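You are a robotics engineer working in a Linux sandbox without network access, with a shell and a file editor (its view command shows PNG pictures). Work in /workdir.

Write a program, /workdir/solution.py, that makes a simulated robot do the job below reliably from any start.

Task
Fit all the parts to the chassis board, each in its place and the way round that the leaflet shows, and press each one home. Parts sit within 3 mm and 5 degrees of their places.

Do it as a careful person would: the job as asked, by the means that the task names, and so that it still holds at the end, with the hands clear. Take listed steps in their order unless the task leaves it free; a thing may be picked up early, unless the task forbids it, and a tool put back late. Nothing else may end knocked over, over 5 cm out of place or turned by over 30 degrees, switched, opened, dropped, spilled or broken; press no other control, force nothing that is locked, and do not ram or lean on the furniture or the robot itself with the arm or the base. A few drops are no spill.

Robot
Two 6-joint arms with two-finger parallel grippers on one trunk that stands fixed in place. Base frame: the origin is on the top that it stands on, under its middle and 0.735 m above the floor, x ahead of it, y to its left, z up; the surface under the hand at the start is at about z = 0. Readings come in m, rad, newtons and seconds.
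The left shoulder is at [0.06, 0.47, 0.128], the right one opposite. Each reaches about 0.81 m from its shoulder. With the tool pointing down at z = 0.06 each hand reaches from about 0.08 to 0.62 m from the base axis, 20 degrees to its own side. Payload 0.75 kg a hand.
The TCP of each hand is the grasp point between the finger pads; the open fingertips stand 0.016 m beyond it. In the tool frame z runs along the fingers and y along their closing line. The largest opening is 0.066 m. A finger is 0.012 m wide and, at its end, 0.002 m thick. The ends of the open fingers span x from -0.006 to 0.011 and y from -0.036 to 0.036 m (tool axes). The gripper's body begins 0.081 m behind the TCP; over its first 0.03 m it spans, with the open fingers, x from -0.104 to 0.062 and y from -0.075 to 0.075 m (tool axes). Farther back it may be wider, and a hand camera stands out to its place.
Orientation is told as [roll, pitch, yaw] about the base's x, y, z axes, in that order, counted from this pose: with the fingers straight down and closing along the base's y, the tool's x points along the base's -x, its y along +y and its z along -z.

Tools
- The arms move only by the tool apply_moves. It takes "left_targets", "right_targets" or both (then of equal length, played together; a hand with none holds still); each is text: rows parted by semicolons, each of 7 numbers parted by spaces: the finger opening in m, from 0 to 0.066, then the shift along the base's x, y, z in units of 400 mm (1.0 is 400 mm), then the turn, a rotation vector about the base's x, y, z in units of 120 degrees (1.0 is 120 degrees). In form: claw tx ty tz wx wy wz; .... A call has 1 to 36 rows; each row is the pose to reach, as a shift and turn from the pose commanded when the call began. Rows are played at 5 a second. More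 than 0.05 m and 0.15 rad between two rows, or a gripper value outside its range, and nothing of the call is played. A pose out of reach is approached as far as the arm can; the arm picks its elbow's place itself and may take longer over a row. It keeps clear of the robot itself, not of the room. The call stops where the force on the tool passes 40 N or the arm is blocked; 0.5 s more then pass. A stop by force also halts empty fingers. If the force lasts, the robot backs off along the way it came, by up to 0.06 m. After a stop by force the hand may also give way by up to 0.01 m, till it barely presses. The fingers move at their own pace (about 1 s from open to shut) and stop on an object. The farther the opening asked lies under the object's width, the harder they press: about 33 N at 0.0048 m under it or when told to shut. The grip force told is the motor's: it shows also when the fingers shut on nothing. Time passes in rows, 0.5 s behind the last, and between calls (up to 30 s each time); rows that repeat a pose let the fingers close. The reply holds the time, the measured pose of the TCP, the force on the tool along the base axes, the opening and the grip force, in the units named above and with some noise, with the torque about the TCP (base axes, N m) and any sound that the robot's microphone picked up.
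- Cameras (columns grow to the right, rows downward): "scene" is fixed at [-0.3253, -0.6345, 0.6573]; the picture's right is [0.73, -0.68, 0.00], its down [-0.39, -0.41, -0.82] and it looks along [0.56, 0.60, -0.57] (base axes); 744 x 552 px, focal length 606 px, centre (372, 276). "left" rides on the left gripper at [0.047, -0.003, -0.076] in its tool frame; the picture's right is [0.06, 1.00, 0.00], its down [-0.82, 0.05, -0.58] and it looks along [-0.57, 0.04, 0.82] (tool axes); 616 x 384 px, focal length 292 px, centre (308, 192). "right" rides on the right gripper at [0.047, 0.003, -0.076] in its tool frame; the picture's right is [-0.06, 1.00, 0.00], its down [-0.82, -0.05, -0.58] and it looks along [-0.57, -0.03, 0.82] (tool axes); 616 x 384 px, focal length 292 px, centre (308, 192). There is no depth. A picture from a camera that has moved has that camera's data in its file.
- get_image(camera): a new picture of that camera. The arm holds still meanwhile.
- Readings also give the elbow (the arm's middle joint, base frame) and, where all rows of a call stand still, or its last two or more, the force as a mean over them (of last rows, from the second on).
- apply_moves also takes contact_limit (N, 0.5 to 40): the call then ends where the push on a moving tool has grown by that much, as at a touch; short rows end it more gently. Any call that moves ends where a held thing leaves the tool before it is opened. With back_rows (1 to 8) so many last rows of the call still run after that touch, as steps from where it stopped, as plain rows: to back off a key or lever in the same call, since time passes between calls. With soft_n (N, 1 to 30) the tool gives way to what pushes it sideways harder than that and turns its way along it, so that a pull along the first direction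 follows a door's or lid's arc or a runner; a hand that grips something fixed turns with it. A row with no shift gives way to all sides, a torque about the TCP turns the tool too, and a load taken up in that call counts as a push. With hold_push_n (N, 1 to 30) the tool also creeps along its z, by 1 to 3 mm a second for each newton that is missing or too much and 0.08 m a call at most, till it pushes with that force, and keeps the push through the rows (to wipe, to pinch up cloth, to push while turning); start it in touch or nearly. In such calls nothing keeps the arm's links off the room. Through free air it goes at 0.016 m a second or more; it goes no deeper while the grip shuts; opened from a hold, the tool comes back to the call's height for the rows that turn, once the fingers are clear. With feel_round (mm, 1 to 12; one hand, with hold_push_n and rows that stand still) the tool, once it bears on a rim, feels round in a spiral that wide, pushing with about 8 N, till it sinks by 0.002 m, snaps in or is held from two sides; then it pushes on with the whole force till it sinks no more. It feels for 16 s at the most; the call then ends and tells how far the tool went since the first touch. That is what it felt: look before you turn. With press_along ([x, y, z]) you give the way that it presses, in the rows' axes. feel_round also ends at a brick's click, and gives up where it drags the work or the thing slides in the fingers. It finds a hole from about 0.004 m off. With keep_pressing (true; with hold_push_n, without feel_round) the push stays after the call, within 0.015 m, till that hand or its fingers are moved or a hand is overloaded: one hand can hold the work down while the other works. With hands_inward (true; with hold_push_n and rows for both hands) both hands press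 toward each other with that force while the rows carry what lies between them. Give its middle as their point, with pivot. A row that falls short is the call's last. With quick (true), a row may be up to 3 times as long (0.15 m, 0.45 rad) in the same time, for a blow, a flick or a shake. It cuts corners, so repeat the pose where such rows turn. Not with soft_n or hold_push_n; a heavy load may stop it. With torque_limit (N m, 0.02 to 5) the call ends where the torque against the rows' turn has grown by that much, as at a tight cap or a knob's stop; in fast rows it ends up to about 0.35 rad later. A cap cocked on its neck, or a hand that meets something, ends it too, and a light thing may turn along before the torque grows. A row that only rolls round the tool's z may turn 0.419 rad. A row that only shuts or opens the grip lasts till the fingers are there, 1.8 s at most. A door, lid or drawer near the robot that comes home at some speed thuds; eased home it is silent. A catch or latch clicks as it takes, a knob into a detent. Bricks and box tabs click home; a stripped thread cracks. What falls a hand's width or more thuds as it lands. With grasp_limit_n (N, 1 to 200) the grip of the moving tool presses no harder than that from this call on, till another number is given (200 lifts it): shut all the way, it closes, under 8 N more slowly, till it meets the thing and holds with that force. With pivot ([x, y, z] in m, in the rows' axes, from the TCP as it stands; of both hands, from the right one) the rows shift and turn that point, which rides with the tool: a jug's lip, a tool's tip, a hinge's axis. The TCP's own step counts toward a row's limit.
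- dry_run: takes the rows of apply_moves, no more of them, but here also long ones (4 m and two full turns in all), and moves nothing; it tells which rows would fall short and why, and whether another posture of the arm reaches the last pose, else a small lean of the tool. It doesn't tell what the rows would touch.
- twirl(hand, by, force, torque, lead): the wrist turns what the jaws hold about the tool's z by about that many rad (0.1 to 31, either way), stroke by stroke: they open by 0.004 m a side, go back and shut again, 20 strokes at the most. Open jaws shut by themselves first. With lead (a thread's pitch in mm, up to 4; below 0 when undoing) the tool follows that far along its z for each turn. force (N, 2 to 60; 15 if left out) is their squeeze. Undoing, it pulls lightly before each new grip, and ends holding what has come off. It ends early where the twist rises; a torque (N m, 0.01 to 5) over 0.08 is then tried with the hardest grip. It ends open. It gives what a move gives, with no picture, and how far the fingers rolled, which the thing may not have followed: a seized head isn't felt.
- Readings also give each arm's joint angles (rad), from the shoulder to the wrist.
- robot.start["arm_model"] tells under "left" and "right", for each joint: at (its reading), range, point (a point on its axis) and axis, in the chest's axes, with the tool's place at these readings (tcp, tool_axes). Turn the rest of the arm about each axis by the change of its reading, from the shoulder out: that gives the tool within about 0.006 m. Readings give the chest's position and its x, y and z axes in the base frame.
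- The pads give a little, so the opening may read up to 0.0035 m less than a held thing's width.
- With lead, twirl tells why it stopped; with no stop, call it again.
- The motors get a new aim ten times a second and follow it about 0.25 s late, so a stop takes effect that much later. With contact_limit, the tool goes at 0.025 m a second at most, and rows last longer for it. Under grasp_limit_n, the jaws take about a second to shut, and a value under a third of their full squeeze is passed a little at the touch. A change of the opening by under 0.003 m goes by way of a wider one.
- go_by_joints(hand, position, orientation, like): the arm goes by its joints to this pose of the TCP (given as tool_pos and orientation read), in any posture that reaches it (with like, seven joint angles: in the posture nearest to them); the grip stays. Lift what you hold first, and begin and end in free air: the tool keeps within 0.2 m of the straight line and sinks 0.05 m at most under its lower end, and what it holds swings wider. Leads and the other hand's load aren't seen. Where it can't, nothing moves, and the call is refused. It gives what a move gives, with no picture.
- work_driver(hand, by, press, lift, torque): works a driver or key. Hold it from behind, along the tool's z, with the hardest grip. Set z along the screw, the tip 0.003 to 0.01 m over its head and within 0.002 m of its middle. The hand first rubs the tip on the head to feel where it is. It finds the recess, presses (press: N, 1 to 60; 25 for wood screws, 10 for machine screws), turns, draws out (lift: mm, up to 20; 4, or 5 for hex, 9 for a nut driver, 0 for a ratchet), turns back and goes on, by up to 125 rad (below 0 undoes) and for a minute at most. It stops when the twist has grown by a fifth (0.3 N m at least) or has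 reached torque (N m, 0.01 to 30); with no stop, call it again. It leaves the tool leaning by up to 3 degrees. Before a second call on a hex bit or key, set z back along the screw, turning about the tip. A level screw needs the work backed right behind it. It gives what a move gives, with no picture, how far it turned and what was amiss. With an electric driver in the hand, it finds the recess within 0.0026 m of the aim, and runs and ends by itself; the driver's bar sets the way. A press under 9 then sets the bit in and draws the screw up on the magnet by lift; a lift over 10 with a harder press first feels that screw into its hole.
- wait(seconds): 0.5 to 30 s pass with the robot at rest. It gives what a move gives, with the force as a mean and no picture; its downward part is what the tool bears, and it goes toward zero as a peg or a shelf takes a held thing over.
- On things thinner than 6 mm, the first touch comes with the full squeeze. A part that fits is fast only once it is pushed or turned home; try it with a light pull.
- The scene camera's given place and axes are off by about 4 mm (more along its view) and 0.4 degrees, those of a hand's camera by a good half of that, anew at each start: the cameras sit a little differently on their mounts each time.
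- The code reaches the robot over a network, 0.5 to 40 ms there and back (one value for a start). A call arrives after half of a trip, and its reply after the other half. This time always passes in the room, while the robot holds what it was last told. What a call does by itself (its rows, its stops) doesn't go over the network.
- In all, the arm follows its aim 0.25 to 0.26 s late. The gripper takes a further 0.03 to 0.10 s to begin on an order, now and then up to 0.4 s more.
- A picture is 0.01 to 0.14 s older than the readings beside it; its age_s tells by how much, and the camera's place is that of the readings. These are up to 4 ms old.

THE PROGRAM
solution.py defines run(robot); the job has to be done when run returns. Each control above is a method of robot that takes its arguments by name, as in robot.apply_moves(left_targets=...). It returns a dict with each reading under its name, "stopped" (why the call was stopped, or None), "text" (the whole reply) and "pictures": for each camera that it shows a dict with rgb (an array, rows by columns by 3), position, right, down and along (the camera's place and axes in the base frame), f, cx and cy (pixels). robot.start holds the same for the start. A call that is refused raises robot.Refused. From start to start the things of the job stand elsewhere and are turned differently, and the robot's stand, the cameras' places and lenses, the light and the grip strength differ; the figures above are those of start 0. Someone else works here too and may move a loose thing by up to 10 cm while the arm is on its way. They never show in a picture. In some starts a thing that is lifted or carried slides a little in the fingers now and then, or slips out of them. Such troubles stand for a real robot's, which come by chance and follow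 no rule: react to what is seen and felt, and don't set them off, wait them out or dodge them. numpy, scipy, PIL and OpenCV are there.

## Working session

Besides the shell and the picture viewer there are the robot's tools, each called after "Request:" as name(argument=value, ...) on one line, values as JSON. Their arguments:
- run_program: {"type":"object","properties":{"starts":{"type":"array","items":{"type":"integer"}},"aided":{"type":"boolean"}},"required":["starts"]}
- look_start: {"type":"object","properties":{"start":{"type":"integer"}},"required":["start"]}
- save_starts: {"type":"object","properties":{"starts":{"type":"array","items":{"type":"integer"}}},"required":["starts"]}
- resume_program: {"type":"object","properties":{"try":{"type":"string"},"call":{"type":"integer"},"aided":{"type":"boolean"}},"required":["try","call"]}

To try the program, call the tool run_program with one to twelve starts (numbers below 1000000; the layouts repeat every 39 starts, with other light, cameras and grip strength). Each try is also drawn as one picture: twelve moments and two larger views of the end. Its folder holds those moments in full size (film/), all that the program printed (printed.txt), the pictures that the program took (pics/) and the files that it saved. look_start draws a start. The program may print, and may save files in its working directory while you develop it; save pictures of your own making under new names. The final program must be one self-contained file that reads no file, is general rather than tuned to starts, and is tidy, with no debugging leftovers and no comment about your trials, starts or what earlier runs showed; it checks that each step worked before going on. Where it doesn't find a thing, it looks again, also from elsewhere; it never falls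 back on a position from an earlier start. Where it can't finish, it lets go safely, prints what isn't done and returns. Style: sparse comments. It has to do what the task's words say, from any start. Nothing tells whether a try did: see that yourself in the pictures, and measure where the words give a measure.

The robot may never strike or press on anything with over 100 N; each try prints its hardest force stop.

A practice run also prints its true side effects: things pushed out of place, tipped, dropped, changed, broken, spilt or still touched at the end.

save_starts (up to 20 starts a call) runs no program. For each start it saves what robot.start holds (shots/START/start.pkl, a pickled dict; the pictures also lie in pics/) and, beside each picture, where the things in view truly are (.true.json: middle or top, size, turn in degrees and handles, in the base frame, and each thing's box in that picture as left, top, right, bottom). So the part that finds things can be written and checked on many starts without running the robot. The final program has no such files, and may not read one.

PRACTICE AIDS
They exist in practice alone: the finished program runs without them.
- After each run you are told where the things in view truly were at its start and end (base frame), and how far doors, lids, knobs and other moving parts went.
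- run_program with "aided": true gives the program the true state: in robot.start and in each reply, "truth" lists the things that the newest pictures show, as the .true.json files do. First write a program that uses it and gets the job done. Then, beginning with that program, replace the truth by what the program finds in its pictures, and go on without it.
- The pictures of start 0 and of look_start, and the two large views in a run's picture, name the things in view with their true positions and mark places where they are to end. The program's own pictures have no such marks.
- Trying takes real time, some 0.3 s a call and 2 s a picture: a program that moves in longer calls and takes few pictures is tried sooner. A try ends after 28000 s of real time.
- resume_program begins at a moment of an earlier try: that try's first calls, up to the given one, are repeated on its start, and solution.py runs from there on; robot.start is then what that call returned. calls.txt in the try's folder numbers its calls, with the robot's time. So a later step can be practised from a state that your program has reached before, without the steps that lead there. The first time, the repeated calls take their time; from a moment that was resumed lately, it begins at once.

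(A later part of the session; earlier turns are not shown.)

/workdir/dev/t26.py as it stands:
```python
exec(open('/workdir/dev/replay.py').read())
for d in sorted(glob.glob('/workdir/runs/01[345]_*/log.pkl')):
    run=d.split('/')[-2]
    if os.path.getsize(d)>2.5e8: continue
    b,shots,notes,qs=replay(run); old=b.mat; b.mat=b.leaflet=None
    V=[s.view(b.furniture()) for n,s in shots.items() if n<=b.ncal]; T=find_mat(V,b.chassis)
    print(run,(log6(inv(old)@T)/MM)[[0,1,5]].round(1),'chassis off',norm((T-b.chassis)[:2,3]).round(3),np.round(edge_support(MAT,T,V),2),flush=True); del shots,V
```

```bash
cd /workdir && cat src/25* src/27* src/75*
```

```text
class Part(Model):
    """Its origin lies between its pins or over its plug, on the underside of its body."""

    def __init__(self, name, seat, solids, symmetric=False, middle=0):
        super().__init__(solids)
        self.name, self.seat, self.symmetric = name, shift(np.array(seat) * MM), symmetric
        self.body_centre, self.pinned = UP * self.high / 2 + (0, middle * MM, 0), seat[2] == 0
        self.pin_tips = self.corners[self.corners[:, 2] < -3 * MM]


def pins(spacing):
    return [cylinder('pin', 2, (x, 0), 0.6, (-5.5, 0)) for x in (-spacing / 2, spacing / 2)]


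def card(colour, seat, chip_x, chip_z, can_x):
    resistors = [cylinder('brass', 0, (-1.5, 30.3), 1.5, (x - 3, x + 3)) for x in (-15, 0, 15)]
    return Part(colour + ' card', (seat, 74, 6), [
        box(colour, 25, (0, 2), (7, 45.7)), box('cream', 26, 4, (0, 7), 0.6), *resistors,
        box('black', (chip_x - 9, chip_x + 9), (-2.8, 0), (chip_z - 2.5, chip_z + 3.5), 0.4),
        box('silver', (can_x - 4, can_x + 4), (-4.2, 0), (11.7, 19.7), 0.8), box('cream', 22, 2.5, (-6, 0))])


def heat_sink(colour, seat):
    fins = [box(colour, (x - 0.7, x + 0.7), (-2.5, 8), (0, 40)) for x in np.linspace(-13.3, 13.3, 6)]
    return Part(colour + ' heat sink', (seat, 22, 0), [
        box(colour, 14, (-4, -2.5), (0, 40)), box('black', 7.5, (-8.6, -4), (6.5, 25), 0.6),
        cylinder('mirror', 1, (0, 22), 2.4, (-9.2, -8.6)), *fins, *pins(22)], middle=2)


def capacitor(colour, seat, r, height):
    return Part(colour + ' capacitor', (seat, -32, 0), [
        cylinder(colour, 2, (0, 0), r, (0, height), 1),
        cylinder('silver', 2, (0, 0), r - 1.6, (height, height + 0.1)),
        box('cream', 0.35 * r, (-r - 0.4, 1.5 - r), (1, height)), *pins(10)])


def chip(name, seat, half):
    return Part(name, seat, [
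        box('black', half, 7, (4, 8)), cylinder('cream', 2, (5 - half, 0), 2.8, (8, 8.2)),
        box('legs', half - 2.2, 7, (0, 4)), box('mirror', half - 2, 6.2, (-6, 0), 0.4)])


STEPS = [
    [card('green', -100, -12, 17, 16), card('red', -36, 10, 20, -14), card('blue', 28, -6, 23, 8),
     card('yellow', 92, 12, 18, -16)],
    [Part('flyback transformer', (-104, 22, 0), [
        box('black', 21, 16, (-0.4, 6), 1.2), cylinder('black', 2, (-4, 0), 15.2, (6, 46)),
        box('black', (13, 20.4), 6, (6, 46)), box('black', (-7, 20.4), 6, (46, 52)),
        box('black', (-12.8, 1.2), (-18.7, -12), (9, 38.5), 0.8), cylinder('red', 2, (-10.7, 0), 3, (46, 54.3)),
        *[cylinder('cream', 1, (-5.8, z), 3, (-21.7, -18.7)) for z in (17.2, 30.3)], *pins(30)]),
     heat_sink('silver', -50)],
    [Part('yellow transformer', (0, 22, 0), [
        box('black', 17, 14, (0, 4), 0.8), box('black', 17, 6, (4, 31.6), 0.4),
        box('yellow', 12, (6, 13), (8, 28), 2.5), box('yellow', 12, (-13, -6), (8, 28), 2.5), *pins(26)], True),
     heat_sink('gold', 50),
     Part('tuner', (104, 8, 6), [
         box('mirror', 8, 27, (0, 40), 0.6), box('cream', 4.5, 15, (40, 40.3)),
         cylinder('brass', 1, (0, 30), 4.5, (-35.5, -27)), box('cream', 4, 22, (-6, 0), 0.4)])],
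    [capacitor('blue', -108, 12.25, 38), capacitor('brown', -62, 10, 28),
     Part('delay line', (-14, -30, 0), [box('teal', 17, 4.5, (0, 28), 1.2), *pins(24)], True),
     chip('long chip', (48, -30, 6), 26)],
    [Part('mains choke', (-108, -74, 0), [
        box('black', 12, 9, (0, 3.2), 0.8), box('black', 12, 3, (3.2, 22.3), 0.6),
        cylinder('copper', 0, (0, 12.6), 8, (-7.6, -0.8)), cylinder('copper', 0, (0, 12.6), 8, (0.8, 7.6)),
        *pins(16)], True),
     Part('fuse carrier', (-62, -74, 6), [
         box('black', 13.5, 5.5, (0, 8), 0.8), box('red', 9, 3, (8, 16), 1.2), box('cream', 11, 3, (-6, 0), 0.4)], True),
     Part('relay', (-16, -74, 0), [
         box('azure', 10, 8, (0, 21), 1), box('cream', 6.5, 4.6, (21, 21.2)), *pins(13)], True),
     Part('thermistor', (26, -74, 0), [
         box('cream', 9, 7, (0, 18.5), 1.2), cylinder('black', 2, (0, 0), 3, (18.5, 18.7)), *pins(10)], True),
     chip('short chip', (84, -72, 6), 18)],
]
PARTS = [part for step in STEPS for part in step]


def finger(side):
    """Cross sections along the tool's z; y counts from the pad."""
    cuts = ((16, -3.5, 7, 0, 2), (-2, -8.5, 12, 0, 10), (-30, -18, 18, 3.5, 22), (-48, -24, 27, 5.5, 26), (-70, -20, 20, 6, 28))
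    rings = [[(x, side * y, z) for x in (x0, x1) for y in (y0, y1)] for z, x0, x1, y0, y1 in cuts]
    return Model([Solid('robot', a + b) for a, b in zip(rings, rings[1:])], 2.5 * MM)


FINGERS = {side: finger(side) for side in (-1, 1)}
PALM = Model([box('robot', (-22, 20), 77, (-100, -70)), box('robot', (-38, 31), 32, (-100, -84)),
              box('robot', (-38, 22), 25, (-200, -100)), box('robot', (-112, -38), 24, (-144, -88))], 8 * MM)
CAMERA_BODY = Model([box('robot', (31, 60), 14, (-94, -71))], 4 * MM)
LINKS = [Model([box('robot', (-65, 35), 45, (-30, 335))], 12 * MM), Model([box('robot', 32, 42, (-30, 330))], 12 * MM)]
FIXTURES = [(Model([cylinder('robot', 2, (60, y), 111, (0, 85)), cylinder('robot', 2, (60, y), 78, (85, 150))]), pose())
            for y in (-470, 470)] + [(Model([cylinder('robot', 2, (0, 0), 58, (0, 700))]), pose())]
BACK = (Model([box('unknown', (-400, -20), 1000, (-50, 900))]), pose())
TABLE = Model([box('wood', 650, (-420, 380), (-20, 0))])
BEYOND_TABLE = [Model([box('unknown', x, y, (-50, 900))])
                for x, y in (((-1000, -665), (-150, 700)), ((665, 1000), (-150, 700)), (1000, (375, 700)))]
POCKETS = ((-350, 92, 12, 4), (-210, 92, 4, 23), (-350, 10, 17, 7.5), (-280, 10, 17, 2), (-210, 10, 7, 2),
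           (-280, -72, 14, 2), (-210, -72, 13, 2), (280, 92, 10, 2), (350, 92, 15, 2), (280, 10, 7, 2),
           (350, 10, 7, 2), (210, -72, 25, 7.5), (280, -72, 13, 2), (350, -72, 8.5, 2),
           (-280, 92, 23, 3.5), (-350, -72, 23, 3.5), (210, 92, 23, 3.5), (210, 10, 23, 3.5))
MAT = Model([*[box('pocket', (x - a, x + a), (y - b, y + b), (24, 24.1)) for x, y, a, b in POCKETS],
             box('mat', 400, 150, (11.8, 12)), box('ply', 400, 150, (0, 11.8)),
             box('foam', (-386, -174), (-110, 130), (12, 24)), box('foam', (174, 386), (-110, 130), (12, 24))], 6 * MM)
FOAM = Model([solid for solid in MAT.solids if MATERIALS[solid.material] in ('foam', 'pocket')], 4 * MM)
FOAM_PADS = [Model([solid for solid in FOAM.solids if side * solid.corners[0, 0] > 0], 4 * MM) for side in (-1, 1)]
LEAFLET = Model([Solid('paper', [(x, y, z) for x in (-205, 205) for y, z in ((0, 0), (153.5, 266), (200, 0))])], 6 * MM)
SOCKETS = ((-100, 74, 24, 4.7), (-36, 74, 24, 4.7), (28, 74, 24, 4.7), (92, 74, 24, 4.7), (104, 8, 6, 24),
           (48, -30, 26, 8.2), (84, -72, 18, 8.2), (-62, -74, 13.2, 5.2))
CHASSIS = Model([box('pcb', (-137, 129), 100, (-1.6, 0)),
                 box('rail', (-147, -137), 105, (-27, 4), 1), box('rail', (129, 139), 105, (-27, 4), 1),
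                 box('rail', (-137, 129), (-103, -96), (-27, -9), 1), box('rail', (-137, 129), (96, 103), (-27, -9), 1),
                 *[box('black', (x - a, x + a), (y - b, y + b), (0, 6)) for x, y, a, b in SOCKETS]], 4 * MM)


def printed_marks(part):
    (x0, y0, _), (x1, y1, _) = at(part.seat, part.low) / MM - 1.3, at(part.seat, part.high) / MM + 1.3
    marks = [box('silk', (x - 0.5, x + 0.5), (y0, y1), (0, 0.05)) for x in (x0, x1)]
    marks += [box('silk', (x0, x1), (y - 0.5, y + 0.5), (0, 0.05)) for y in (y0, y1)]
    for solid in part.solids:
        if MATERIALS[solid.material] == 'pin':
            centre = at(part.seat, solid.corners.mean(0))[:2] / MM
            marks += [cylinder('silk', 2, centre, 2.7, (0, 0.05)), cylinder('hole', 2, centre, 1.3, (0.05, 0.1))]
    return marks


PRINT = Model([CHASSIS.solids[0], *[mark for part in PARTS for mark in printed_marks(part)]], 3 * MM)
OUTLINE = Model([box('silk', (-137, 129), 100, (-0.1, 0)),
                 *[box('hole', (x - a, x + a), (y - b, y + b), (3, 3.1)) for x, y, a, b in SOCKETS]], 5 * MM)
BOARD_HEIGHT = 0.039


# ---------------------------------------------------------------- setting a part in

PIN_TIP = -0.006 * UP
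SLIDES = shift(np.concatenate([[0 * UP]] + [r * turn(1, np.arange(8) * np.pi / 4)[..., 0] for r in (0.0025, 0.005)]))


class Seating:
    """A hand with a part over its seat. Places are those of the part, in the seat's frame."""

    def __init__(self, bench, arm, seat):
        self.bench, self.arm, self.seat, self.since = bench, arm, seat, len(bench.sounds)

    def tool_for(self, height):
        return self.seat @ shift(height * UP) @ inv(self.arm.grip)

    @property
    def place(self):
        return at(inv(self.seat) @ self.arm.tool @ self.arm.grip, PIN_TIP) - PIN_TIP

    @property
    def snapped(self):
        heard = ' '.join(self.bench.sounds[self.since:])
        return heard.rfind('snap') > heard.rfind('pop')

    def land(self):
        """Sets the part down; tells whether it got as low as it should."""
        self.bench.settle(self.arm, self.tool_for(0.0105), 0.8 * MM, at(self.arm.grip, PIN_TIP))
        self.bench.glide(self.arm, self.tool_for(0.004), 0.002, 0)
        dbg('peck', self.place / MM, self.arm.force[2])
        return self.place[2] < 0.009

    def feel_round(self, force, width):
        arm = self.arm
        self.bench.send(arm, [arm.commanded_joints] * 2, hold_push_n=force, feel_round=width, press_along=[0, 0, -1])
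        dbg('rub feel', self.place / MM, arm.force[2])

    def press(self):
        """Presses on while the part is in its holes and stays upright."""
        arm, start = self.arm, self.place
        self.bench.restate(arm)
        for force in (8, 13, 17):
            if self.snapped or self.place[2] > 0.0058 or norm((self.place - start)[:2]) > 0.0025:
                break
            goal = shift(-0.003 * UP) @ arm.tool
            if self.bench.trace(arm, [goal] * 2, arm.strain(-force * UP, arm.grip[:3, 3]))[0]:
                break
            dbg('press', force, self.place / MM, arm.force[2])
        self.bench.relax(arm)


def slide_since(before, now, part, grip):
    """How far the held part has moved between two views of the hand's own camera."""
    old = refine(part, grip, [before], (3, 2, 1.5, 1), spread(0.001, 0.03))
    fits = [refine(part, T, [now], (4, 3, 2, 1.5, 1), spread(0.001, 0.03)) for T in SLIDES @ grip]
    slides = np.array([norm(apply(T, part.corners) - apply(old, part.corners)).max() for T in fits])
    found, most = np.transpose([evidence(part, T, now) for T in fits])
    dbg('slides', slides[0] / MM, found[0] / most[0], slides[found.argmax()] / MM, found.max() / most[0])
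    return slides[np.argmax(found / most[0] - 15 * slides)]


def hover(bench, arm, seat, before):
    """Brings the part over its seat; returns the seat as the hand's camera sees it from there."""
    bench.glide(arm, shift(0.018 * UP) @ seat @ inv(arm.grip))
    shot = bench.shoot(arm)
    slid = slide_since(before, shot.view(bench.scenery(), FIRM).seen_from(arm.tool), arm.part, arm.grip)
    view = shot.view(bench.scenery() + arm.load(), FIRM)
    board = refine(PRINT, bench.chassis, [view], (6, 4, 3, 2, 1.5, 1), spread(0.0007, 0.003))
    share, length = edge_support(PRINT, board, [view])
    note('pic', tag='hover', part=arm.part.name, T=arm.tool @ arm.grip, cam=view.camera)
    dbg('hover slid', slid / MM, 'seat', log6(inv(seat) @ board @ inv(bench.chassis) @ seat) / MM, share, length)
    if slid > 0.003:
        raise Setback('it has slid in the fingers')
    if length < 300:
        return seat
    if share < 0.45:
        bench.board_in_doubt = True
        raise Setback('the board is not as it was')
    return board @ inv(bench.chassis) @ seat


def insert(bench, arm, seat, before):
    part = arm.part
    bench.park(bench.other(arm))
    bench.reach(arm, arm.joints_for(bench.stand_off(arm, seat @ inv(arm.grip), UP)))
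    try:
        for force, width in ((12, 3), (15, 4)):
            seating = Seating(bench, arm, hover(bench, arm, seat, before))
            if not seating.land():
                break
            if not seating.snapped:
                seating.feel_round(force, width)
            if not seating.snapped:
                seating.press()
            if seating.snapped:
                bench.fitted.append(part)
                draw_back(bench, arm, arm.width + MM, [])
                return
        raise Setback('it would not go home')
    except Setback:
        bench.failed_grips[part].append(arm.grip)
        bench.board_in_doubt |= len(bench.failed_grips[part]) % 4 == 3
        bench.glide(arm, bench.stand_off(arm, arm.tool, UP), 0.004, 0)
        raise
```

```bash
cd /workdir && (timeout 400 python3 dev/t26.py > tmp/t26.txt 2>&1 &) ; cat src/55* ; cat dev/mk5.py dev/scenes.py dev/wrap.py
```

```text
# ---------------------------------------------------------------- ways to hold a part

PAD = np.array([1.75, 0, 11]) * MM
CLOSING_FRAMES = [*turn(2, np.arange(12) * np.pi / 12), turn(0, np.pi / 2)]
HAND_FLIP = about(PAD, HALF_TURN)
PASSING = 2.5
SPARES = ((0.014, 0), (0.006, 1.5))


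class Grips:
    """Poses of a part in the tool's frame, each with the width held and a cost."""

    def __init__(self, poses, widths, costs):
        self.poses, self.widths, self.costs = np.array(poses), np.array(widths), np.array(costs, float)

    def __getitem__(self, k):
        return Grips(self.poses[k], self.widths[k], self.costs[k])

    def __len__(self):
        return len(self.costs)

    def apart(self, grip):
        return norm(at(inv(self.poses), PAD) - at(inv(grip), PAD)) / 0.004 + angle_between(self.poses, grip) / 0.3

    def cost_like(self, grip):
        """The cost of a measured grip, judged by the known ones near it."""
        return (self.costs + np.maximum(self.apart(grip) - 1, 0) ** 2).min()

    def shunning(self, failed):
        nearness = [np.exp(-(self.apart(flip @ grip) / 2.5) ** 2) for grip in failed for flip in (pose(), HAND_FLIP)]
        return Grips(self.poses, self.widths, self.costs + 1.5 * sum(nearness))

    def varied(self, costs, count):
        """Indices of cheap grips that differ from each other."""
        tools, costs, chosen = inv(self.poses), np.array(costs), []
        pads = at(tools, PAD)
        while len(chosen) < count and costs.min(initial=np.inf) < np.inf:
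            k = costs.argmin()
            chosen.append(k)
            costs += 1.5 * np.exp(-(angle_between(tools, tools[k]) / 0.4) ** 2 - (norm(pads - pads[k]) / 0.008) ** 2)
            costs[k] = np.inf
        return np.array(chosen, int)


def reliefs(part, axes):
    """How far the part stands out toward each finger, in mm on a grid of 1 mm, and where both sides are level."""
    line = np.arange(-int(part.radius / MM) - 3, int(part.radius / MM) + 4) * MM
    grid = part.body_centre + line[:, None, None] * axes[:, 2] + line[:, None] * axes[:, 0]
    maps = []
    for out in (axes[:, 1], -axes[:, 1]):
        depth = np.min([solid.hit(grid.reshape(-1, 3) + 0.1 * out, -out) for solid in part.solids], 0)
        relief = np.float32(100 - np.minimum(depth, 0.2) / MM).reshape(len(line), -1)
        maps.append(cv2.morphologyEx(relief, cv2.MORPH_CLOSE, np.ones((5, 5))))
    return grid, np.array(maps), (np.hypot(*np.gradient(maps, axis=(1, 2))) < 0.2).all(0) & (maps[0] > -99)


def pad_contact(maps, level):
    """For each place of the pads, where they come to rest and how much of them bears."""
    z, x = np.mgrid[-50:51, -50:51]
    finger = (z <= 6) & (abs(x) <= 8 - 0.28 * z)
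    rest = np.array([np.max([cv2.dilate(relief, np.uint8(finger & (z > back))) - recess
                             for back, recess in ((-18, 0), (-35, 1), (-50, 3))], 0) for relief in maps])
    share, weights = 0, {-4: 0.1, -2: 0.25, 0: 0.3, 2: 0.25, 4: 0.1}
    for i, j in itertools.product(weights, weights):
        share += weights[i] * weights[j] * (np.roll(np.where(level, maps, -999), (i, j), (1, 2)) > rest - 0.6).all(0)
    return rest, cv2.blur(share, (3, 3))


@lru_cache(None)
def grips_of(part):
    frames = [frame for frame in CLOSING_FRAMES if reliefs(part, frame)[2].sum() > 20]
    rows = []
    for frame, angle in itertools.product(frames, np.arange(24) * np.pi / 12):
        axes = frame @ turn(1, angle)
        grid, maps, level = reliefs(part, axes)
        rest, share = pad_contact(maps, level)
        good = (share > 0.33) & (rest.sum(0) < 56)
        centres = grid[good] + (rest[0] - rest[1])[good, None] / 2 * MM * axes[:, 1]
        widths, away = rest.sum(0)[good] * MM, norm(grid[good] - part.body_centre)
        snags = sum(cv2.dilate(side, np.ones((size, size))) > side + 2 for side in rest for size in (3, 5, 7))[good]
        costs = 0.2 / share[good] ** 2 + (away / 0.025) ** 2 + 60 * np.maximum(widths - 0.042, 0) + 0.25 * snags
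        spacing = max(2.1, np.sqrt(good.sum() * len(frames) / 60)) * MM
        while costs.min(initial=np.inf) < np.inf:
            k = costs.argmin()
            grip = shift(PAD) @ inv(pose(axes, centres[k]))
            rows += [(G, widths[k], costs[k]) for G in (grip, HAND_FLIP @ grip)]
            costs[norm(centres - centres[k]) < spacing] = np.inf
    return Grips(*zip(*rows))


def hand_gaps(tools, openings, things, spacing=0.005):
    """The room that the hand has in each pose, beyond a margin that grows from its fingertips back."""
    margins = 0.06 * (0.016 - hand_points(spacing)[0][:, 2])
    return np.concatenate([[]] + [
        clearance(apply(tools[k:k + 200], hand_cloud(openings[k:k + 200], spacing)), things, 0.02, margins)
        for k in range(0, len(tools), 200)])


def tightness(gaps):
    return np.where(gaps > 0.2 * MM, (np.maximum(2.5 - gaps / MM, 0) / 1.3) ** 2, np.inf)


def reach_cost(arm, tools):
    ways = (tools, tools @ shift(-0.035 * UP), shift(0.035 * UP) @ tools)
    room = np.min([joint_room(arm.joints_for(T)) for T in ways], 0)
    return np.where(room > 0.04, 5 * np.maximum(0.25 - room, 0), np.inf)


def placed_costs(arm, grips, T, costs, spare, things, margin=0.02):
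    """Adds to the costs what it takes to have each grip on the part at T, with the fingers open by spare."""
    tools = T @ inv(grips.poses)
    costs = costs + reach_cost(arm, tools)
    k = np.flatnonzero(costs < np.inf)
    k = k[hand_gaps(tools[k], grips.widths[k] + spare, things, 0.02) > 0]
    k = k[np.argsort(costs[k])[:500]]
    result = np.full(len(grips), np.inf)
    if len(k):
        upper, (fore, fore_pose) = arm.links(arm.joints_for(tools[k]))
        bulk = apply(tools[k], PALM.cloud(0.024)), apply(tools[k] @ shift(-0.035 * UP), PALM.cloud(0.024))
        bulk = np.concatenate(bulk, 1)
        room = np.min([clearance(apply(fore_pose, fore.cloud(0.04)), things), clearance(bulk, FIXTURES),
                       clearance(apply(inv(upper[1]), bulk), [(upper[0], pose())])], 0)
        costs[k] += 200 * np.maximum(0.02 - room, 0)
        k = k[room > margin]
        result[k] = costs[k] + tightness(hand_gaps(tools[k], grips.widths[k] + spare, things))
    return result


def pick_costs(arm, grips, T, spare, things, margin=0.02):
    upward = grips.poses[:, :3, :3] @ T[2, :3]
    costs = grips.costs + 1.5 * (1 + upward[:, 2]) + 3 * upward[:, 1] ** 2
    return placed_costs(arm, grips, T, np.where(upward[:, 2] < 0, costs, np.inf), spare, things, margin)


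def seat_costs(arm, part, grips, seat, things):
    """Pressing is safest with an upright hand that holds the part low, over its middle and across its pins."""
    pads, upward = at(inv(grips.poses), PAD), grips.poses[:, :3, 2]
    costs = (1.5 * grips.costs + 9 * (1 + upward[:, 2]) + (norm(pads[:, :2]) / (0.25 * part.radius)) ** 2
             + (pads[:, 2] / 0.04) ** 2 + 0.7 * abs(grips.poses[:, 1, 0]) * part.pinned)
    fingertips = pads[:, 2] - abs(upward) @ (0.0053, 0.002, 0.005) - abs(upward[:, 1]) * grips.widths / 2
    costs += tightness(fingertips - 0.5 * MM)
    return placed_costs(arm, grips, seat, np.where(upward[:, 2] < -0.4, costs, np.inf), 0.004, things)


def passing_costs(givers, takers, limits):
    """For each pair of grips, what it costs to have both on the part at once; dearer ones than limits are left out."""
    costs = np.full((len(givers), len(takers)), np.inf)
    for row, grip, width, limit in zip(costs, givers.poses, givers.widths, limits + 0 * costs.clip(0, 1)):
        tools, giver = grip @ inv(takers.poses), hand(pose(), width + 0.005)
        least = PASSING + 2 * np.maximum(tools[:, 2, 2] + 0.3, 0)
        k = np.flatnonzero((tools[:, 2, 2] < 0.3) & (least < limit))
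        k = k[hand_gaps(tools[k], takers.widths[k] + 0.008, giver, 0.02) > 0]
        row[k] = least[k] + tightness(hand_gaps(tools[k], takers.widths[k] + 0.008, giver))
    return costs


class Plan:
    """Weighs the ways in which a part can go from hand to hand and into its seat."""

    def __init__(self, arms, part, chassis, things, failed=()):
        self.arms, self.part, self.things, self.grips = arms, part, things, grips_of(part).shunning(failed)
        self.seats = [chassis @ part.seat @ twin for twin in (pose(), HALF_TURN)[:1 + part.symmetric]]
        self.final = {arm: self.seating(arm, self.grips).min(0) for arm in arms}

    def seating(self, arm, grips):
        return np.array([seat_costs(arm, self.part, grips, seat, self.things) for seat in self.seats])

    def onward(self, arm, held, spent, limit):
        """The cheapest way under limit from one of the held grips: cost, which one, and the taker's grip."""
        best = limit, None, None
        other = self.arms[arm is self.arms[0]]
        takers = self.grips.varied(self.final[other], 70)
        ahead = self.final[other][takers]
        for passes in (1, 2):
            if passes == 2:
                last = self.grips.varied(self.final[arm], 30)
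                slack = best[0] - spent.min(initial=np.inf) - PASSING - self.final[arm][last]
                takers = self.grips.varied(self.grips.costs, 250 if (slack > PASSING).any() else 0)
                ahead = self.grips.costs[takers, None]
                ahead = ahead + passing_costs(self.grips[last], self.grips[takers], (slack - ahead).T).T + self.final[arm][last]
                ahead = ahead.min(1, initial=np.inf)
            known = spent[:, None] + ahead
            total = known + passing_costs(held, self.grips[takers], best[0] - known)
            if total.min(initial=np.inf) < best[0]:
                i, j = np.unravel_index(total.argmin(), total.shape)
                best = total[i, j], i, takers[j]
        return best

    def pick(self, T, across=(0, 0, 0)):
        """The cheapest way to take the part from T: arm, grip, width and the fingers' spare opening; or None."""
        best, options = (40, None, None, None), []
        slant = 10 * (self.grips.poses[:, 1, :3] @ T[:3, :3].T @ across) ** 2
        for arm in self.arms:
            costs = np.array([pick_costs(arm, self.grips, T, spare, self.things) + extra for spare, extra in SPARES])
            options.append((arm, costs.min(0) + slant, costs.argmin(0)))
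        for arm, costs, spares in options:
            k = (costs + self.final[arm]).argmin()
            if costs[k] + self.final[arm][k] < best[0]:
                best = costs[k] + self.final[arm][k], arm, k, SPARES[spares[k]][0]
        for arm, costs, spares in sorted(options, key=lambda option: option[1].min()):
            first = self.grips.varied(costs, 50)
            cost, i, _ = self.onward(arm, self.grips[first], costs[first], best[0])
            if i is not None:
                best = cost, arm, first[i], SPARES[spares[first[i]]][0]
        _, arm, k, spare = best
        dbg('pick', arm and arm.name, best[0], 'pad', arm and at(inv(self.grips.poses[k]), PAD) / MM, 'spare', spare and spare / MM)
        return arm and (arm, self.grips.poses[k], self.grips.widths[k], spare)

    def pick_askew(self, T, rng):
        """Like pick, for a cramped place: the fingers come askew and turn the part as they shut."""
        square = self.grips[rng.choice(np.flatnonzero(self.grips.poses[:, 2, :3] @ T[2, :3] < -0.2), 20000)]
        turns = rng.uniform(-1, 1, (len(square), 3)) * (0.3, 0.15, 0.6)
        poses = about(PAD, pose(rotation(turns))) @ square.poses
        corners = self.part.corners[ConvexHull(self.part.corners).vertices]
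        spans = 2 * abs(poses[:, 1, :3] @ corners.T + poses[:, 1, 3:]).max(1)
        askew = Grips(poses, spans, np.where(spans < OPEN - 0.006, square.costs + turns ** 2 @ (25, 0, 8), np.inf))
        costs = np.array([pick_costs(arm, askew, T, 0.006, self.things, 0.008) for arm in self.arms])
        i, k = np.unravel_index(costs.argmin(), costs.shape)
        dbg('askew', i, costs[i, k], turns[k], spans[k] / MM, square.widths[k] / MM, (T @ inv(poses[k]))[:3, 2])
        if costs[i, k] == np.inf:
            return None
        return self.arms[i], poses[k], square.widths[k], spans[k] + 0.006 - square.widths[k]
# writes dev/x5.py: single parts with a stored calibration
exec(open('/workdir/dev/scenes.py').read())
D={}
for runs,names in ((('014_start14',),['blue capacitor']),(('014_start24','013_start24'),['brown capacitor']),(('014_start16','013_start16'),['delay line']),(('015_start25',),['mains choke']),(('013_start36',),['delay line'])):
    b=scene(runs[0]); s=int(runs[0].split('start')[1])
    for r in runs[1:]:
        for n in names: b.all[PART[n]]=scene(r).all[PART[n]]
    key=tuple(np.round(b.robot.start['left_tool_pos'],4).tolist())
    D[key]=dict(s=s,e=[a.errors.tolist() for a in b.arms],ch=b.chassis.tolist(),mat=b.mat.tolist(),leaflet=b.leaflet.tolist(),names=names,loose={p.name:x.T.tolist() for p,x in b.all.items() if x.share>.5})
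open('/workdir/dev/x5.py','w').write('\nCASES='+repr(D)+'''
TIME_ALLOWED=330
def assemble(b):
    c=CASES[min(CASES,key=lambda k:norm(np.array(k)-b.robot.start['left_tool_pos']))]; dbg('case',c['s']); P={p.name:p for p in PARTS}
    for a,e in zip(b.arms,c['e']): a.errors=np.array(e)
    b.chassis,b.mat,b.leaflet=(np.array(c[k]) for k in ('ch','mat','leaflet')); b.keep_out=[]
    b.loose={P[n]:Sighting(P[n],np.array(T),.6,1) for n,T in c['loose'].items()}
    for n in c['names']: fit(b,P[n])
''')
exec(open('/workdir/dev/replay.py').read())
def scene(run):
    """bench with surveyed parts"""
    s=int(run.split('start')[1]); b=Bench(Fake(pickle.load(open(f'/workdir/shots/{s%39}/start.pkl','rb')))); b.keep_out=[]
    if run.startswith('008'):
        b.chassis=pickle.load(open('/workdir/tmp/chassis.pkl','rb'))[s]; b.mat=pickle.load(open('/workdir/tmp/room.pkl','rb'))[s]; b.leaflet=b.mat@shift([0,.163,0])
        b.all={PART[k]:Sighting(PART[k],T,.6,1) for k,T in pickle.load(open('/workdir/tmp/poses.pkl','rb'))[s].items()}; return b
    b.all={}
    for n,k,d in pickle.load(open(f'/workdir/tmp/slim_{run}.pkl','rb'))[1]:
        if k=='cal':
            for a,x in zip(b.arms,d['e']): a.errors=x
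            b.chassis,b.mat,b.leaflet=d['ch'],d['mat'],d['leaflet']
        if k=='survey': b.all={PART[p]:Sighting(PART[p],*v) for p,v in d['loose'].items()}; got=set()
        if k=='pic' and d['tag']=='loc' and (PART[d['part']] not in b.all or d['part']=='mains choke'): b.all[PART[d['part']]]=Sighting(PART[d['part']],d['T'],.6,1)
    return b
def stage(b,part):
    i=PARTS.index(part); b.fitted=PARTS[:i]; b.loose={p:s for p,s in b.all.items() if p in PARTS[i:]}


import pickle, time, traceback, sys
np.set_printoptions(precision=2, suppress=True, linewidth=200)
LOG = []; T0 = time.time()
def note(kind, **kw): LOG.append(('note', kind, kw))
def ncall(): return sum(e[0] != 'note' for e in LOG) - 1
DBG = open('dbg.txt', 'w')
def dbg(*a): print('[%d]' % ncall(), *[round(float(x), 2) if isinstance(x, float) else x for x in a], file=DBG, flush=True)
class Rec:
    def __init__(s, r): s.r = r; s.start = r.start; s.Refused = r.Refused; LOG.append(('start', {}, s.pack(r.start))); s.spent = 0
    def pack(s, rep):
        rep = dict(rep); rep['pictures'] = {k: {**p, 'rgb': cv2.imencode('.webp', np.asarray(p['rgb']), [cv2.IMWRITE_WEBP_QUALITY, 101])[1] if 0 else cv2.imencode('.png', np.asarray(p['rgb']))[1]} for k, p in rep.get('pictures', {}).items()}; return rep
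    def __getattr__(s, n):
        def f(**kw):
            assert time.time() - T0 < TIME_ALLOWED * 1.7 + 120, 'real time is up'
            t = time.time(); rep = getattr(s.r, n)(**kw); s.spent += time.time() - t; LOG.append((n, kw, s.pack(rep))); s.last = rep
            odd = {k: v for k, v in rep.items() if not k.startswith(('left_', 'right_', 'chest', 'left joints', 'right joints', 'stops so', 'stopped in')) and k not in ('text', 'truth', 'pictures', 't') and v}
            if odd: dbg('   reply', odd)
            return rep
        return f
_run = run
def run(robot):
    t = time.time(); r = Rec(robot)
    try: _run(r)
    except Exception: traceback.print_exc(file=sys.stdout)
    finally:
        pickle.dump(LOG, open('log.pkl', 'wb'))
        print('real %.0f in calls %.0f, calls %d pics %d sim %.0f' % (time.time() - t, r.spent, ncall(), sum(e[0] == 'get_image' for e in LOG), max(e[2].get('t', 0) for e in LOG)))
```

```bash
cd /workdir && cat src/65*; for s in 14 24 16; do echo == $s; cut -c1-260 runs/016_start$s/dbg.txt | grep -v settled | head -30; done
```

```text
# ---------------------------------------------------------------- finding the parts

VOXEL = 3 * MM
VOXELS = np.stack(np.mgrid[-13:14, -13:14, 0:17], -1) * VOXEL
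PLAUSIBLE, CONVINCING = 0.27, 0.48


def near_mat(bench, margin):
    return MAT.distance(apply(inv(bench.mat), FLOOR.reshape(-1, 3))).reshape(FLOOR.shape[:2]) < margin


class Chart:
    """Shows, from above, where pictures have something that the known things do not explain."""

    def __init__(self, bench, region):
        height = bench.ground(FLOOR)
        self.bench, self.points, self.layers = bench, FLOOR + (height + 5 * MM)[..., None] * UP, []
        self.interest = (region & (abs(height) < BOARD_HEIGHT + 0.005)) * bench.interest
        self.interest *= LEAFLET.distance(apply(inv(bench.leaflet), FLOOR.reshape(-1, 3) + 0.012 * UP)).reshape(height.shape) > 0

    def add(self, view):
        local = apply(inv(view.camera), self.points)
        weight = np.float32(view.sees(local) / dot(local, local))
        self.layers.append((view.camera[:3, 3], weight, sample(view.oddness, pixels(local))))
        return weight

    def oddest(self):
        total, weights = 0, 4 + 0 * self.interest
        bodies = [apply(T, model.corners) for model, T in self.bench.scenery() if isinstance(model, Part)]
        for eye, weight, oddness in self.layers:
            weight = weight.copy()
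            for corners in bodies:
                cast = eye + (corners - eye) * (corners[:, 2].min() - eye[2]) / (corners - eye)[:, 2:].clip(-9, -0.01)
                cv2.fillConvexPoly(weight, cv2.convexHull(np.int32(np.rint((cast - FLOOR[0, 0])[:, 1::-1] / CELL))), 0)
            weight = cv2.erode(weight, np.ones((3, 3)))
            total, weights = total + weight * oddness, weights + weight
        odd = cv2.GaussianBlur(total / weights * (self.interest > 0), (0, 0), 1.3)
        rims = np.max([cv2.morphologyEx(odd, cv2.MORPH_OPEN, np.ones(shape)) for shape in ((33, 1), (1, 33))], 0)
        odd = (odd - rims) * self.interest
        return odd.max(), self.points.reshape(-1, 3)[odd.argmax()]


def look_at(bench, target, distance, preference, size):
    """A picture of the target by a hand that keeps above whatever may lie about, or None."""
    for arm in sorted((arm for arm in bench.arms if not arm.part), key=lambda arm: -arm.side * target[1]):
        bench.park(bench.other(arm))
        if arm.room(arm.q[None], [UNSURVEYED]) < 0.012:
            bench.park(arm)
        arm.opening, bench.keep_out = OPEN, [UNSURVEYED]
        there = bench.aim(arm, target, distance, preference, size)
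        bench.keep_out = []
        if there:
            return bench.shoot(arm)
    return None


def close_ups(bench, target, size):
    def preference(lines):
        had = [unit(shot.camera[:3, 3] - target) for shot in shots]
        return lines[:, 2] - sum(2 * np.exp(-(norm(lines - line) / 0.7) ** 2) for line in had)

    shots = []
    for _ in range(3):
        shots += filter(None, [look_at(bench, target, 0.115 + 0.6 * size, preference, size)])
    return shots


def scan(bench, region):
    chart = Chart(bench, region)
    need = np.float32(chart.interest > 0)
    for side in (-1, 1):
        while True:
            urge = cv2.GaussianBlur(need, (0, 0), 0.04 / CELL) * (side * FLOOR[..., 1] > 0) * (need > 0)
            if urge.max() < 0.13:
                break
            target = chart.points.reshape(-1, 3)[urge.argmax()]
            shot = look_at(bench, target, 0.21, lambda lines: 2 * lines[:, 2], 0.05)
            need *= ~around(target, 0.04)
            if shot:
                need = np.maximum(need - chart.add(shot.view(bench.scenery())) / 18, 0)
            dbg('scan', target, urge.max(), bool(shot))
    return chart


def likely_places(parts, views, spot):
    """Each part with the place near the spot where its colours show best, the best first."""
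    points = spot + VOXELS
    local = [apply(inv(view.camera), points) for view in views]
    seen = np.array([view.sees(p) for view, p in zip(views, local)])
    seen = seen / (seen.sum(0) + 0.3)
    tints, background, oddness = [np.array([sample(getattr(view, name), pixels(p)) for view, p in zip(views, local)])
                                  for name in ('tints', 'background', 'oddness')]
    fits = [likelihood(tints, m) for m in range(len(MATERIALS))]
    ranking = []
    for part in parts:
        _, area, material = part.faces
        shares = np.bincount(material, norm(area)) / norm(area).sum()
        own = sum(np.sqrt(shares[m]) * (fits[m] + 0.1 * (m in SHINY) * fits[0]) for m in np.unique(material))
        votes = np.minimum(np.log(own / (background + 0.1 * sum(fits)) + 0.1), 1.5) + 1
        density = (oddness * seen).sum(0) ** 2 * (votes * seen).sum(0)
        density = ndimage.gaussian_filter(density, 0.4 * part.radius / VOXEL, mode='constant')
        density *= np.exp(-0.5 * (norm(VOXELS[..., :2]) / 0.04) ** 2)
        ranking.append((density.max() * part.radius, part, points.reshape(-1, 3)[density.argmax()]))
    return [row[1:] for row in sorted(ranking, key=lambda row: -row[0])]


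class Sighting:
    def __init__(self, part, T, share, lead):
        self.part, self.T, self.share, self.lead = part, T, share, lead
        size = part.high - part.low
        self.score, self.centre = (share - 0.2) * np.sqrt(size @ np.roll(size, 1)), at(T, part.centre)
        self.body = apply(T, part.cloud(0.004)[part.cloud(0.004)[:, 2] >= 0])

    def overlaps(self, other):
        return any((a.part.distance(apply(inv(a.T), b.body)) < 1.5 * MM).mean() > 0.3
                   for a, b in ((self, other), (other, self)))


def is_found(bench, part):
    return part in bench.loose and bench.loose[part].share >= CONVINCING


def sight(bench, views, spot):
    sightings = []
    for rank, (part, centre) in enumerate(likely_places([p for p in PARTS if p not in bench.fitted], views, spot)):
        if rank < (3 if is_found(bench, part) else 6 if any(s.share > CONVINCING for s in sightings) else 12):
            sightings.append(Sighting(part, *recognise(part, views, centre, 0.016)))
    dbg('   sight', [(s.part.name, round(float(s.share), 2)) for s in sightings])
    return [s for s in sightings if s.share > PLAUSIBLE and clearance(s.body, bench.furniture()) > -0.004]


def believe(bench, sightings):
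    """Takes the best sightings that agree with each other for the truth."""
    bench.loose = {}
    for sighting in sorted(sightings, key=lambda s: -s.score):
        if sighting.part not in bench.loose and not any(map(sighting.overlaps, bench.loose.values())):
            bench.loose[sighting.part] = sighting


def clear_up(bench, chart, wanted=()):
    """Takes close-ups of the chart's odd places, of faint ones too while a wanted part is missing."""
    sightings, doubted, misses = list(bench.loose.values()), [], 0
    while misses < 7:
        strength, spot = chart.oddest()
        again = doubted.pop() if doubted else None
        if again:
            sightings, spot = [s for s in sightings if not s.overlaps(again)], again.centre - 0.012 * UP
            believe(bench, sightings)
        elif strength < (0.6 if all(is_found(bench, part) for part in wanted) else 0.15):
            break
        chart.interest *= np.where(around(spot, 0.018), 0.3, 1)
        views = [shot.view(bench.scenery()) for shot in close_ups(bench, spot + 0.008 * UP, 0.025)]
        note('examine', spot=spot, strength=strength, count=len(views))
        dbg('examine', spot / MM, strength, 'again' * bool(again))
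        new = sight(bench, views, spot) if len(views) > 1 else []
        best = max(new, key=lambda s: s.score, default=None)
        rival = best and bench.loose.get(best.part)
        if rival and not again and not rival.overlaps(best) and best.share > 0.8 * rival.share > 0.8 * CONVINCING:
            doubted.append(rival)
        sightings += new
        believe(bench, sightings)
        if not any(s in new and s.share > 0.4 for s in bench.loose.values()):
            misses += 1
            bench.interest *= np.where(around(spot, 0.018), 0.6, 1)
        for view in views:
            chart.add(view)


def locate(bench, part):
    """Makes sure of the part's pose and of what lies round it; searches for it if it is not there."""
    regions = [0.15, near_mat(bench, 0.12), near_mat(bench, 0.3)]
    while True:
        if part in bench.loose:
            old = bench.loose[part]
            views = [shot.view(bench.scenery(part)) for shot in close_ups(bench, old.centre, part.radius)]
            if not views:
                raise Setback('no camera can get at it')
            bench.loose[part] = new = Sighting(part, *recognise(part, views, old.centre, 0.014, [old.T]))
            bench.last_seen[part] = old.centre
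            note('pic', tag='loc', part=part.name, T=new.T, cam=views[-1].camera)
            dbg('LOCATED', part.name, new.centre / MM, 'moved', (new.centre - old.centre) / MM, 'up', new.T[:3, 2], 'share', new.share, 'lead', new.lead)
            if new.share > max(PLAUSIBLE, 0.6 * old.share):
                chart = Chart(bench, around(new.centre, 0.09))
                for view in views:
                    chart.add(view)
                clear_up(bench, chart)
                if part in bench.loose:
                    return
            bench.loose.pop(part, None)
        if not regions:
            raise Impasse('it is nowhere to be seen')
        region = regions.pop(0)
        if not np.isscalar(region) or part in bench.last_seen:
            clear_up(bench, scan(bench, around(bench.last_seen[part], region) if np.isscalar(region) else region), [part])
== 14
[0] case 14
[0] ===== blue capacitor
[9] LOCATED blue capacitor [ 411.32 -406.45   41.89] moved [ 0.11  0.18 -0.57] up [-0.01  0.    1.  ] share 0.62 lead 0.38
[9] pick right 2.1 pad [ 0.    1.   19.05] spare 14.0
[13] pre [-0.23 -0.11  0.45] 0.53 share 0.49 11.95
[15] width 23.6 for 24.499975
[15] tipping 0.83 [1 1 1 1 1 1 1 1 1 1 1 1 1 1 0 0 0 0] [1 1 1 1 1 1 1 1 1 1 1 1 1 1 1 1 1 1] closing [-1.    0.04 -0.01]
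[16] foam fits [(array([ 0.41,  0.81, -0.  , -0.  , -0.  ,  0.34]), (np.float64(0.8468625331531464), np.float64(444.10364308294214))), (array([ 0.41,  0.84, -0.  , -0.  , -0.  ,  0.24]), (np.float64(0.858396356434803), np.float64(444.1041183573633)))]
[18] foam fits [(array([18.18,  3.71, -0.  , -0.  ,  0.  ,  5.02]), (np.float64(0.7577145797851597), np.float64(284.74305929700756))), (array([ 5.6 , -8.02,  0.  ,  0.  , -0.  , 34.97]), (np.float64(0.1848810601846017), np.float64(328.1109773954064)))]
[18] levered 34.0 36.49 [-2.6 -5.  11.1] 0.76
[20] foam fits [(array([ 9.69,  3.2 ,  0.  ,  0.  , -0.  , 11.77]), (np.float64(0.22617600798565488), np.float64(288.3925536055862))), (array([  4.78, -19.56,   0.  ,   0.  ,  -0.  ,  68.66]), (np.float64(0.06440342903760209), np.float64(322.7375849602204)))]
[20] foam 0.86 0.23
[22] tipping 0.83 [1 1 1 1 1 1 1 1 1 1 1 1 1 1 0 0 0 0] [1 1 1 1 1 1 1 1 1 1 1 1 1 1 1 1 1 1] closing [-1.    0.03 -0.01]
[23] foam fits [(array([ -0.67,  11.51,  -0.  ,  -0.  ,   0.  , -25.74]), (np.float64(0.7449423451140987), np.float64(452.9586432621612))), (array([ 2.12, -4.22, -0.  ,  0.  , -0.  , 17.24]), (np.float64(0.5176152677271451), np.float64(519.3168806205802)))]
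[25] foam fits [(array([22.65, -7.01,  0.  ,  0.  , -0.  , 40.8 ]), (np.float64(0.7071699329408438), np.float64(324.4591693119429))), (array([ -7.1 ,   3.95,   0.  ,   0.  ,   0.  , -10.05]), (np.float64(0.25565446403498193), np.float64(351.21043719057275)))]
[25] levered 29.0 36.88 [-1.7 -5.1  3.2] 0.71
[27] foam fits [(array([ 0.18, -2.11, -0.  , -0.  ,  0.  , 29.21]), (np.float64(0.30536561623359526), np.float64(295.3189161037208))), (array([ 3.47, -4.05, -0.  , -0.  ,  0.  , 23.28]), (np.float64(0.07870158214033533), np.float64(304.97416294619904)))]
[27] foam 0.74 0.31
[31] SETBACK it sticks in the foam
== 24
[0] case 24
[0] ===== brown capacitor
[9] LOCATED brown capacitor [379.07 277.3   35.66] moved [-0.11  0.37  0.81] up [-0.    0.01  1.  ] share 0.42 lead 0.17
[16] examine [460.   264.    29.01] 0.75 
[16]    sight [('green card', 0.59), ('short chip', 0.25), ('thermistor', 0.09), ('brown capacitor', -0.16), ('fuse carrier', 0.04)]
[16] pick left 2.65 pad [ 0.18 -0.18 15.02] spare 14.0
[20] pre [-0.55 -0.04 -1.22] 1.16 share 0.4 13.79
[23] width 18.4 for 19.999905
[23] tipping 0.85 [1 1 1 1 1 1 1 1 1 1 1 1 1 1 1 1 1 1] [1 1 1 1 1 1 1 1 1 1 1 1 1 1 1 1 1 1] closing [ 1.    0.01 -0.01]
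[24] foam fits [(array([-0.64,  0.17,  0.  , -0.  , -0.  ,  0.27]), (np.float64(0.982741344048849), np.float64(815.8574964599916))), (array([-0.64,  0.17,  0.  , -0.  , -0.  ,  0.27]), (np.float64(0.9827413337535229), np.float64(815.8579371008666)))]
[26] foam fits [(array([-12.54,  -8.63,   0.  ,  -0.  ,   0.  , -15.52]), (np.float64(0.6667863362265785), np.float64(571.5430572077993))), (array([-12.54,  -8.92,   0.  ,  -0.  ,   0.  , -16.49]), (np.float64(0.6490625564013729), np.float64(571.6294082693173)
[26] levered 27.0 49.41 [-2.   6.1 10.5] 0.67
[28] foam fits [(array([-7.81,  3.26,  0.  ,  0.  ,  0.  , 11.81]), (np.float64(0.9978252980436357), np.float64(604.2114481780804))), (array([-7.81,  3.26,  0.  ,  0.  ,  0.  , 11.8 ]), (np.float64(0.9978246029355221), np.float64(604.0169903002528)))]
[28] foam 0.98 1.0
[39] inspect left [ 0.81 -0.31  1.7 ] [ 2.85 -4.16  4.16] share 0.72 lead 1.86 squint [-0.06 -0.16 -0.17] rest [0.16 0.16 0.35]
[39] held cost [0.66] seat [1.8] pad [ 0.18  0.06 17.52] up [-0.19  0.03 -0.98] pass None
[43] slides 1.82 0.32 2.77 0.33
[43] hover slid 1.82 seat [-0.15 -0.32 -1.29  4.91  1.76 -0.  ] 0.99 3413.58
[46] peck [0.32 0.8  5.78] 4.7
[47]    reply {'stopped': 'stopped in row 2 (left hand): it sank and bears again, or is held from two sides; the commanded pose is now the measured one', 'the left tool went since the first touch': [0.0001, 0.0002, -0.0048], 'heard': 'snap'}
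[48] rub feel [0.15 0.73 0.66] 1.3
== 16
[0] case 16
[0] ===== delay line
[10] LOCATED delay line [392.87 415.36  34.93] moved [ 0.03 -0.56 -5.75] up [-0.01  0.01  1.  ] share 0.76 lead 0.45
[10] pick left 5.64 pad [ 0.  0. 14.] spare 14.0
[13] pre [ 0.38 -0.28 -0.65] 0.37 share 0.88 9.12
[17] width 32.9 for 34.0
[17] tipping 0.85 [1 1 1 1 1 1 1 1 1 1 1 1 1 1 1 0 0 1] [1 1 1 1 1 1 1 1 1 1 1 1 1 1 1 1 1 1] closing [-0.77  0.64  0.  ]
[18] foam fits [(array([-0.68,  0.17,  0.  ,  0.  ,  0.  , -3.43]), (np.float64(0.9457157373049777), np.float64(565.6367041560413))), (array([-0.68,  0.17,  0.  ,  0.  ,  0.  , -3.43]), (np.float64(0.9457157282991472), np.float64(565.6359454662588)))]
[20] foam fits [(array([ 1.83, -1.74, -0.  , -0.  , -0.  , -9.38]), (np.float64(0.9974051733316556), np.float64(384.3821961210621))), (array([ 1.83, -1.75, -0.  , -0.  , -0.  , -9.38]), (np.float64(0.9974051687156292), np.float64(384.38151055264785)))]
[20] levered 34.8 40.74 [-2.7  3.5  5.1] 1.0
[22] foam fits [(array([  1.51,  -3.01,   0.  ,   0.  ,   0.  , -16.15]), (np.float64(0.9875508195658868), np.float64(500.58823652823077))), (array([  1.51,  -3.01,   0.  ,   0.  ,   0.  , -16.15]), (np.float64(0.987550820069291), np.float64(500.59501578882356
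[22] foam 0.95 0.99
[34] inspect left [ 0.04  0.58 -3.25] [-20.58  -5.26 178.69] share 0.71 lead 1.7 squint [ 0.18  0.08 -0.36] rest [0.33 0.1  0.86]
[34] held cost [0.29] seat [1.5 1.5] pad [-0.05 -1.1  11.57] up [ 0.23  0.06 -0.97] pass None
[38] slides 0.95 0.47 0.95 0.47
[38] hover slid 0.28 seat [-0.07  0.17 -0.28 -0.62  0.59 -1.24] 0.91 4495.54
[40] peck [ 0.24 -0.1   6.57] 3.4
[41]    reply {'stopped': 'stopped in row 2 (left hand): it sank and bears again, or is held from two sides; the commanded pose is now the measured one', 'the left tool went since the first touch': [0.0, 0.0003, -0.0048], 'heard': 'snap'}
[42] rub feel [ 0.12 -0.3   0.93] -0.1
```

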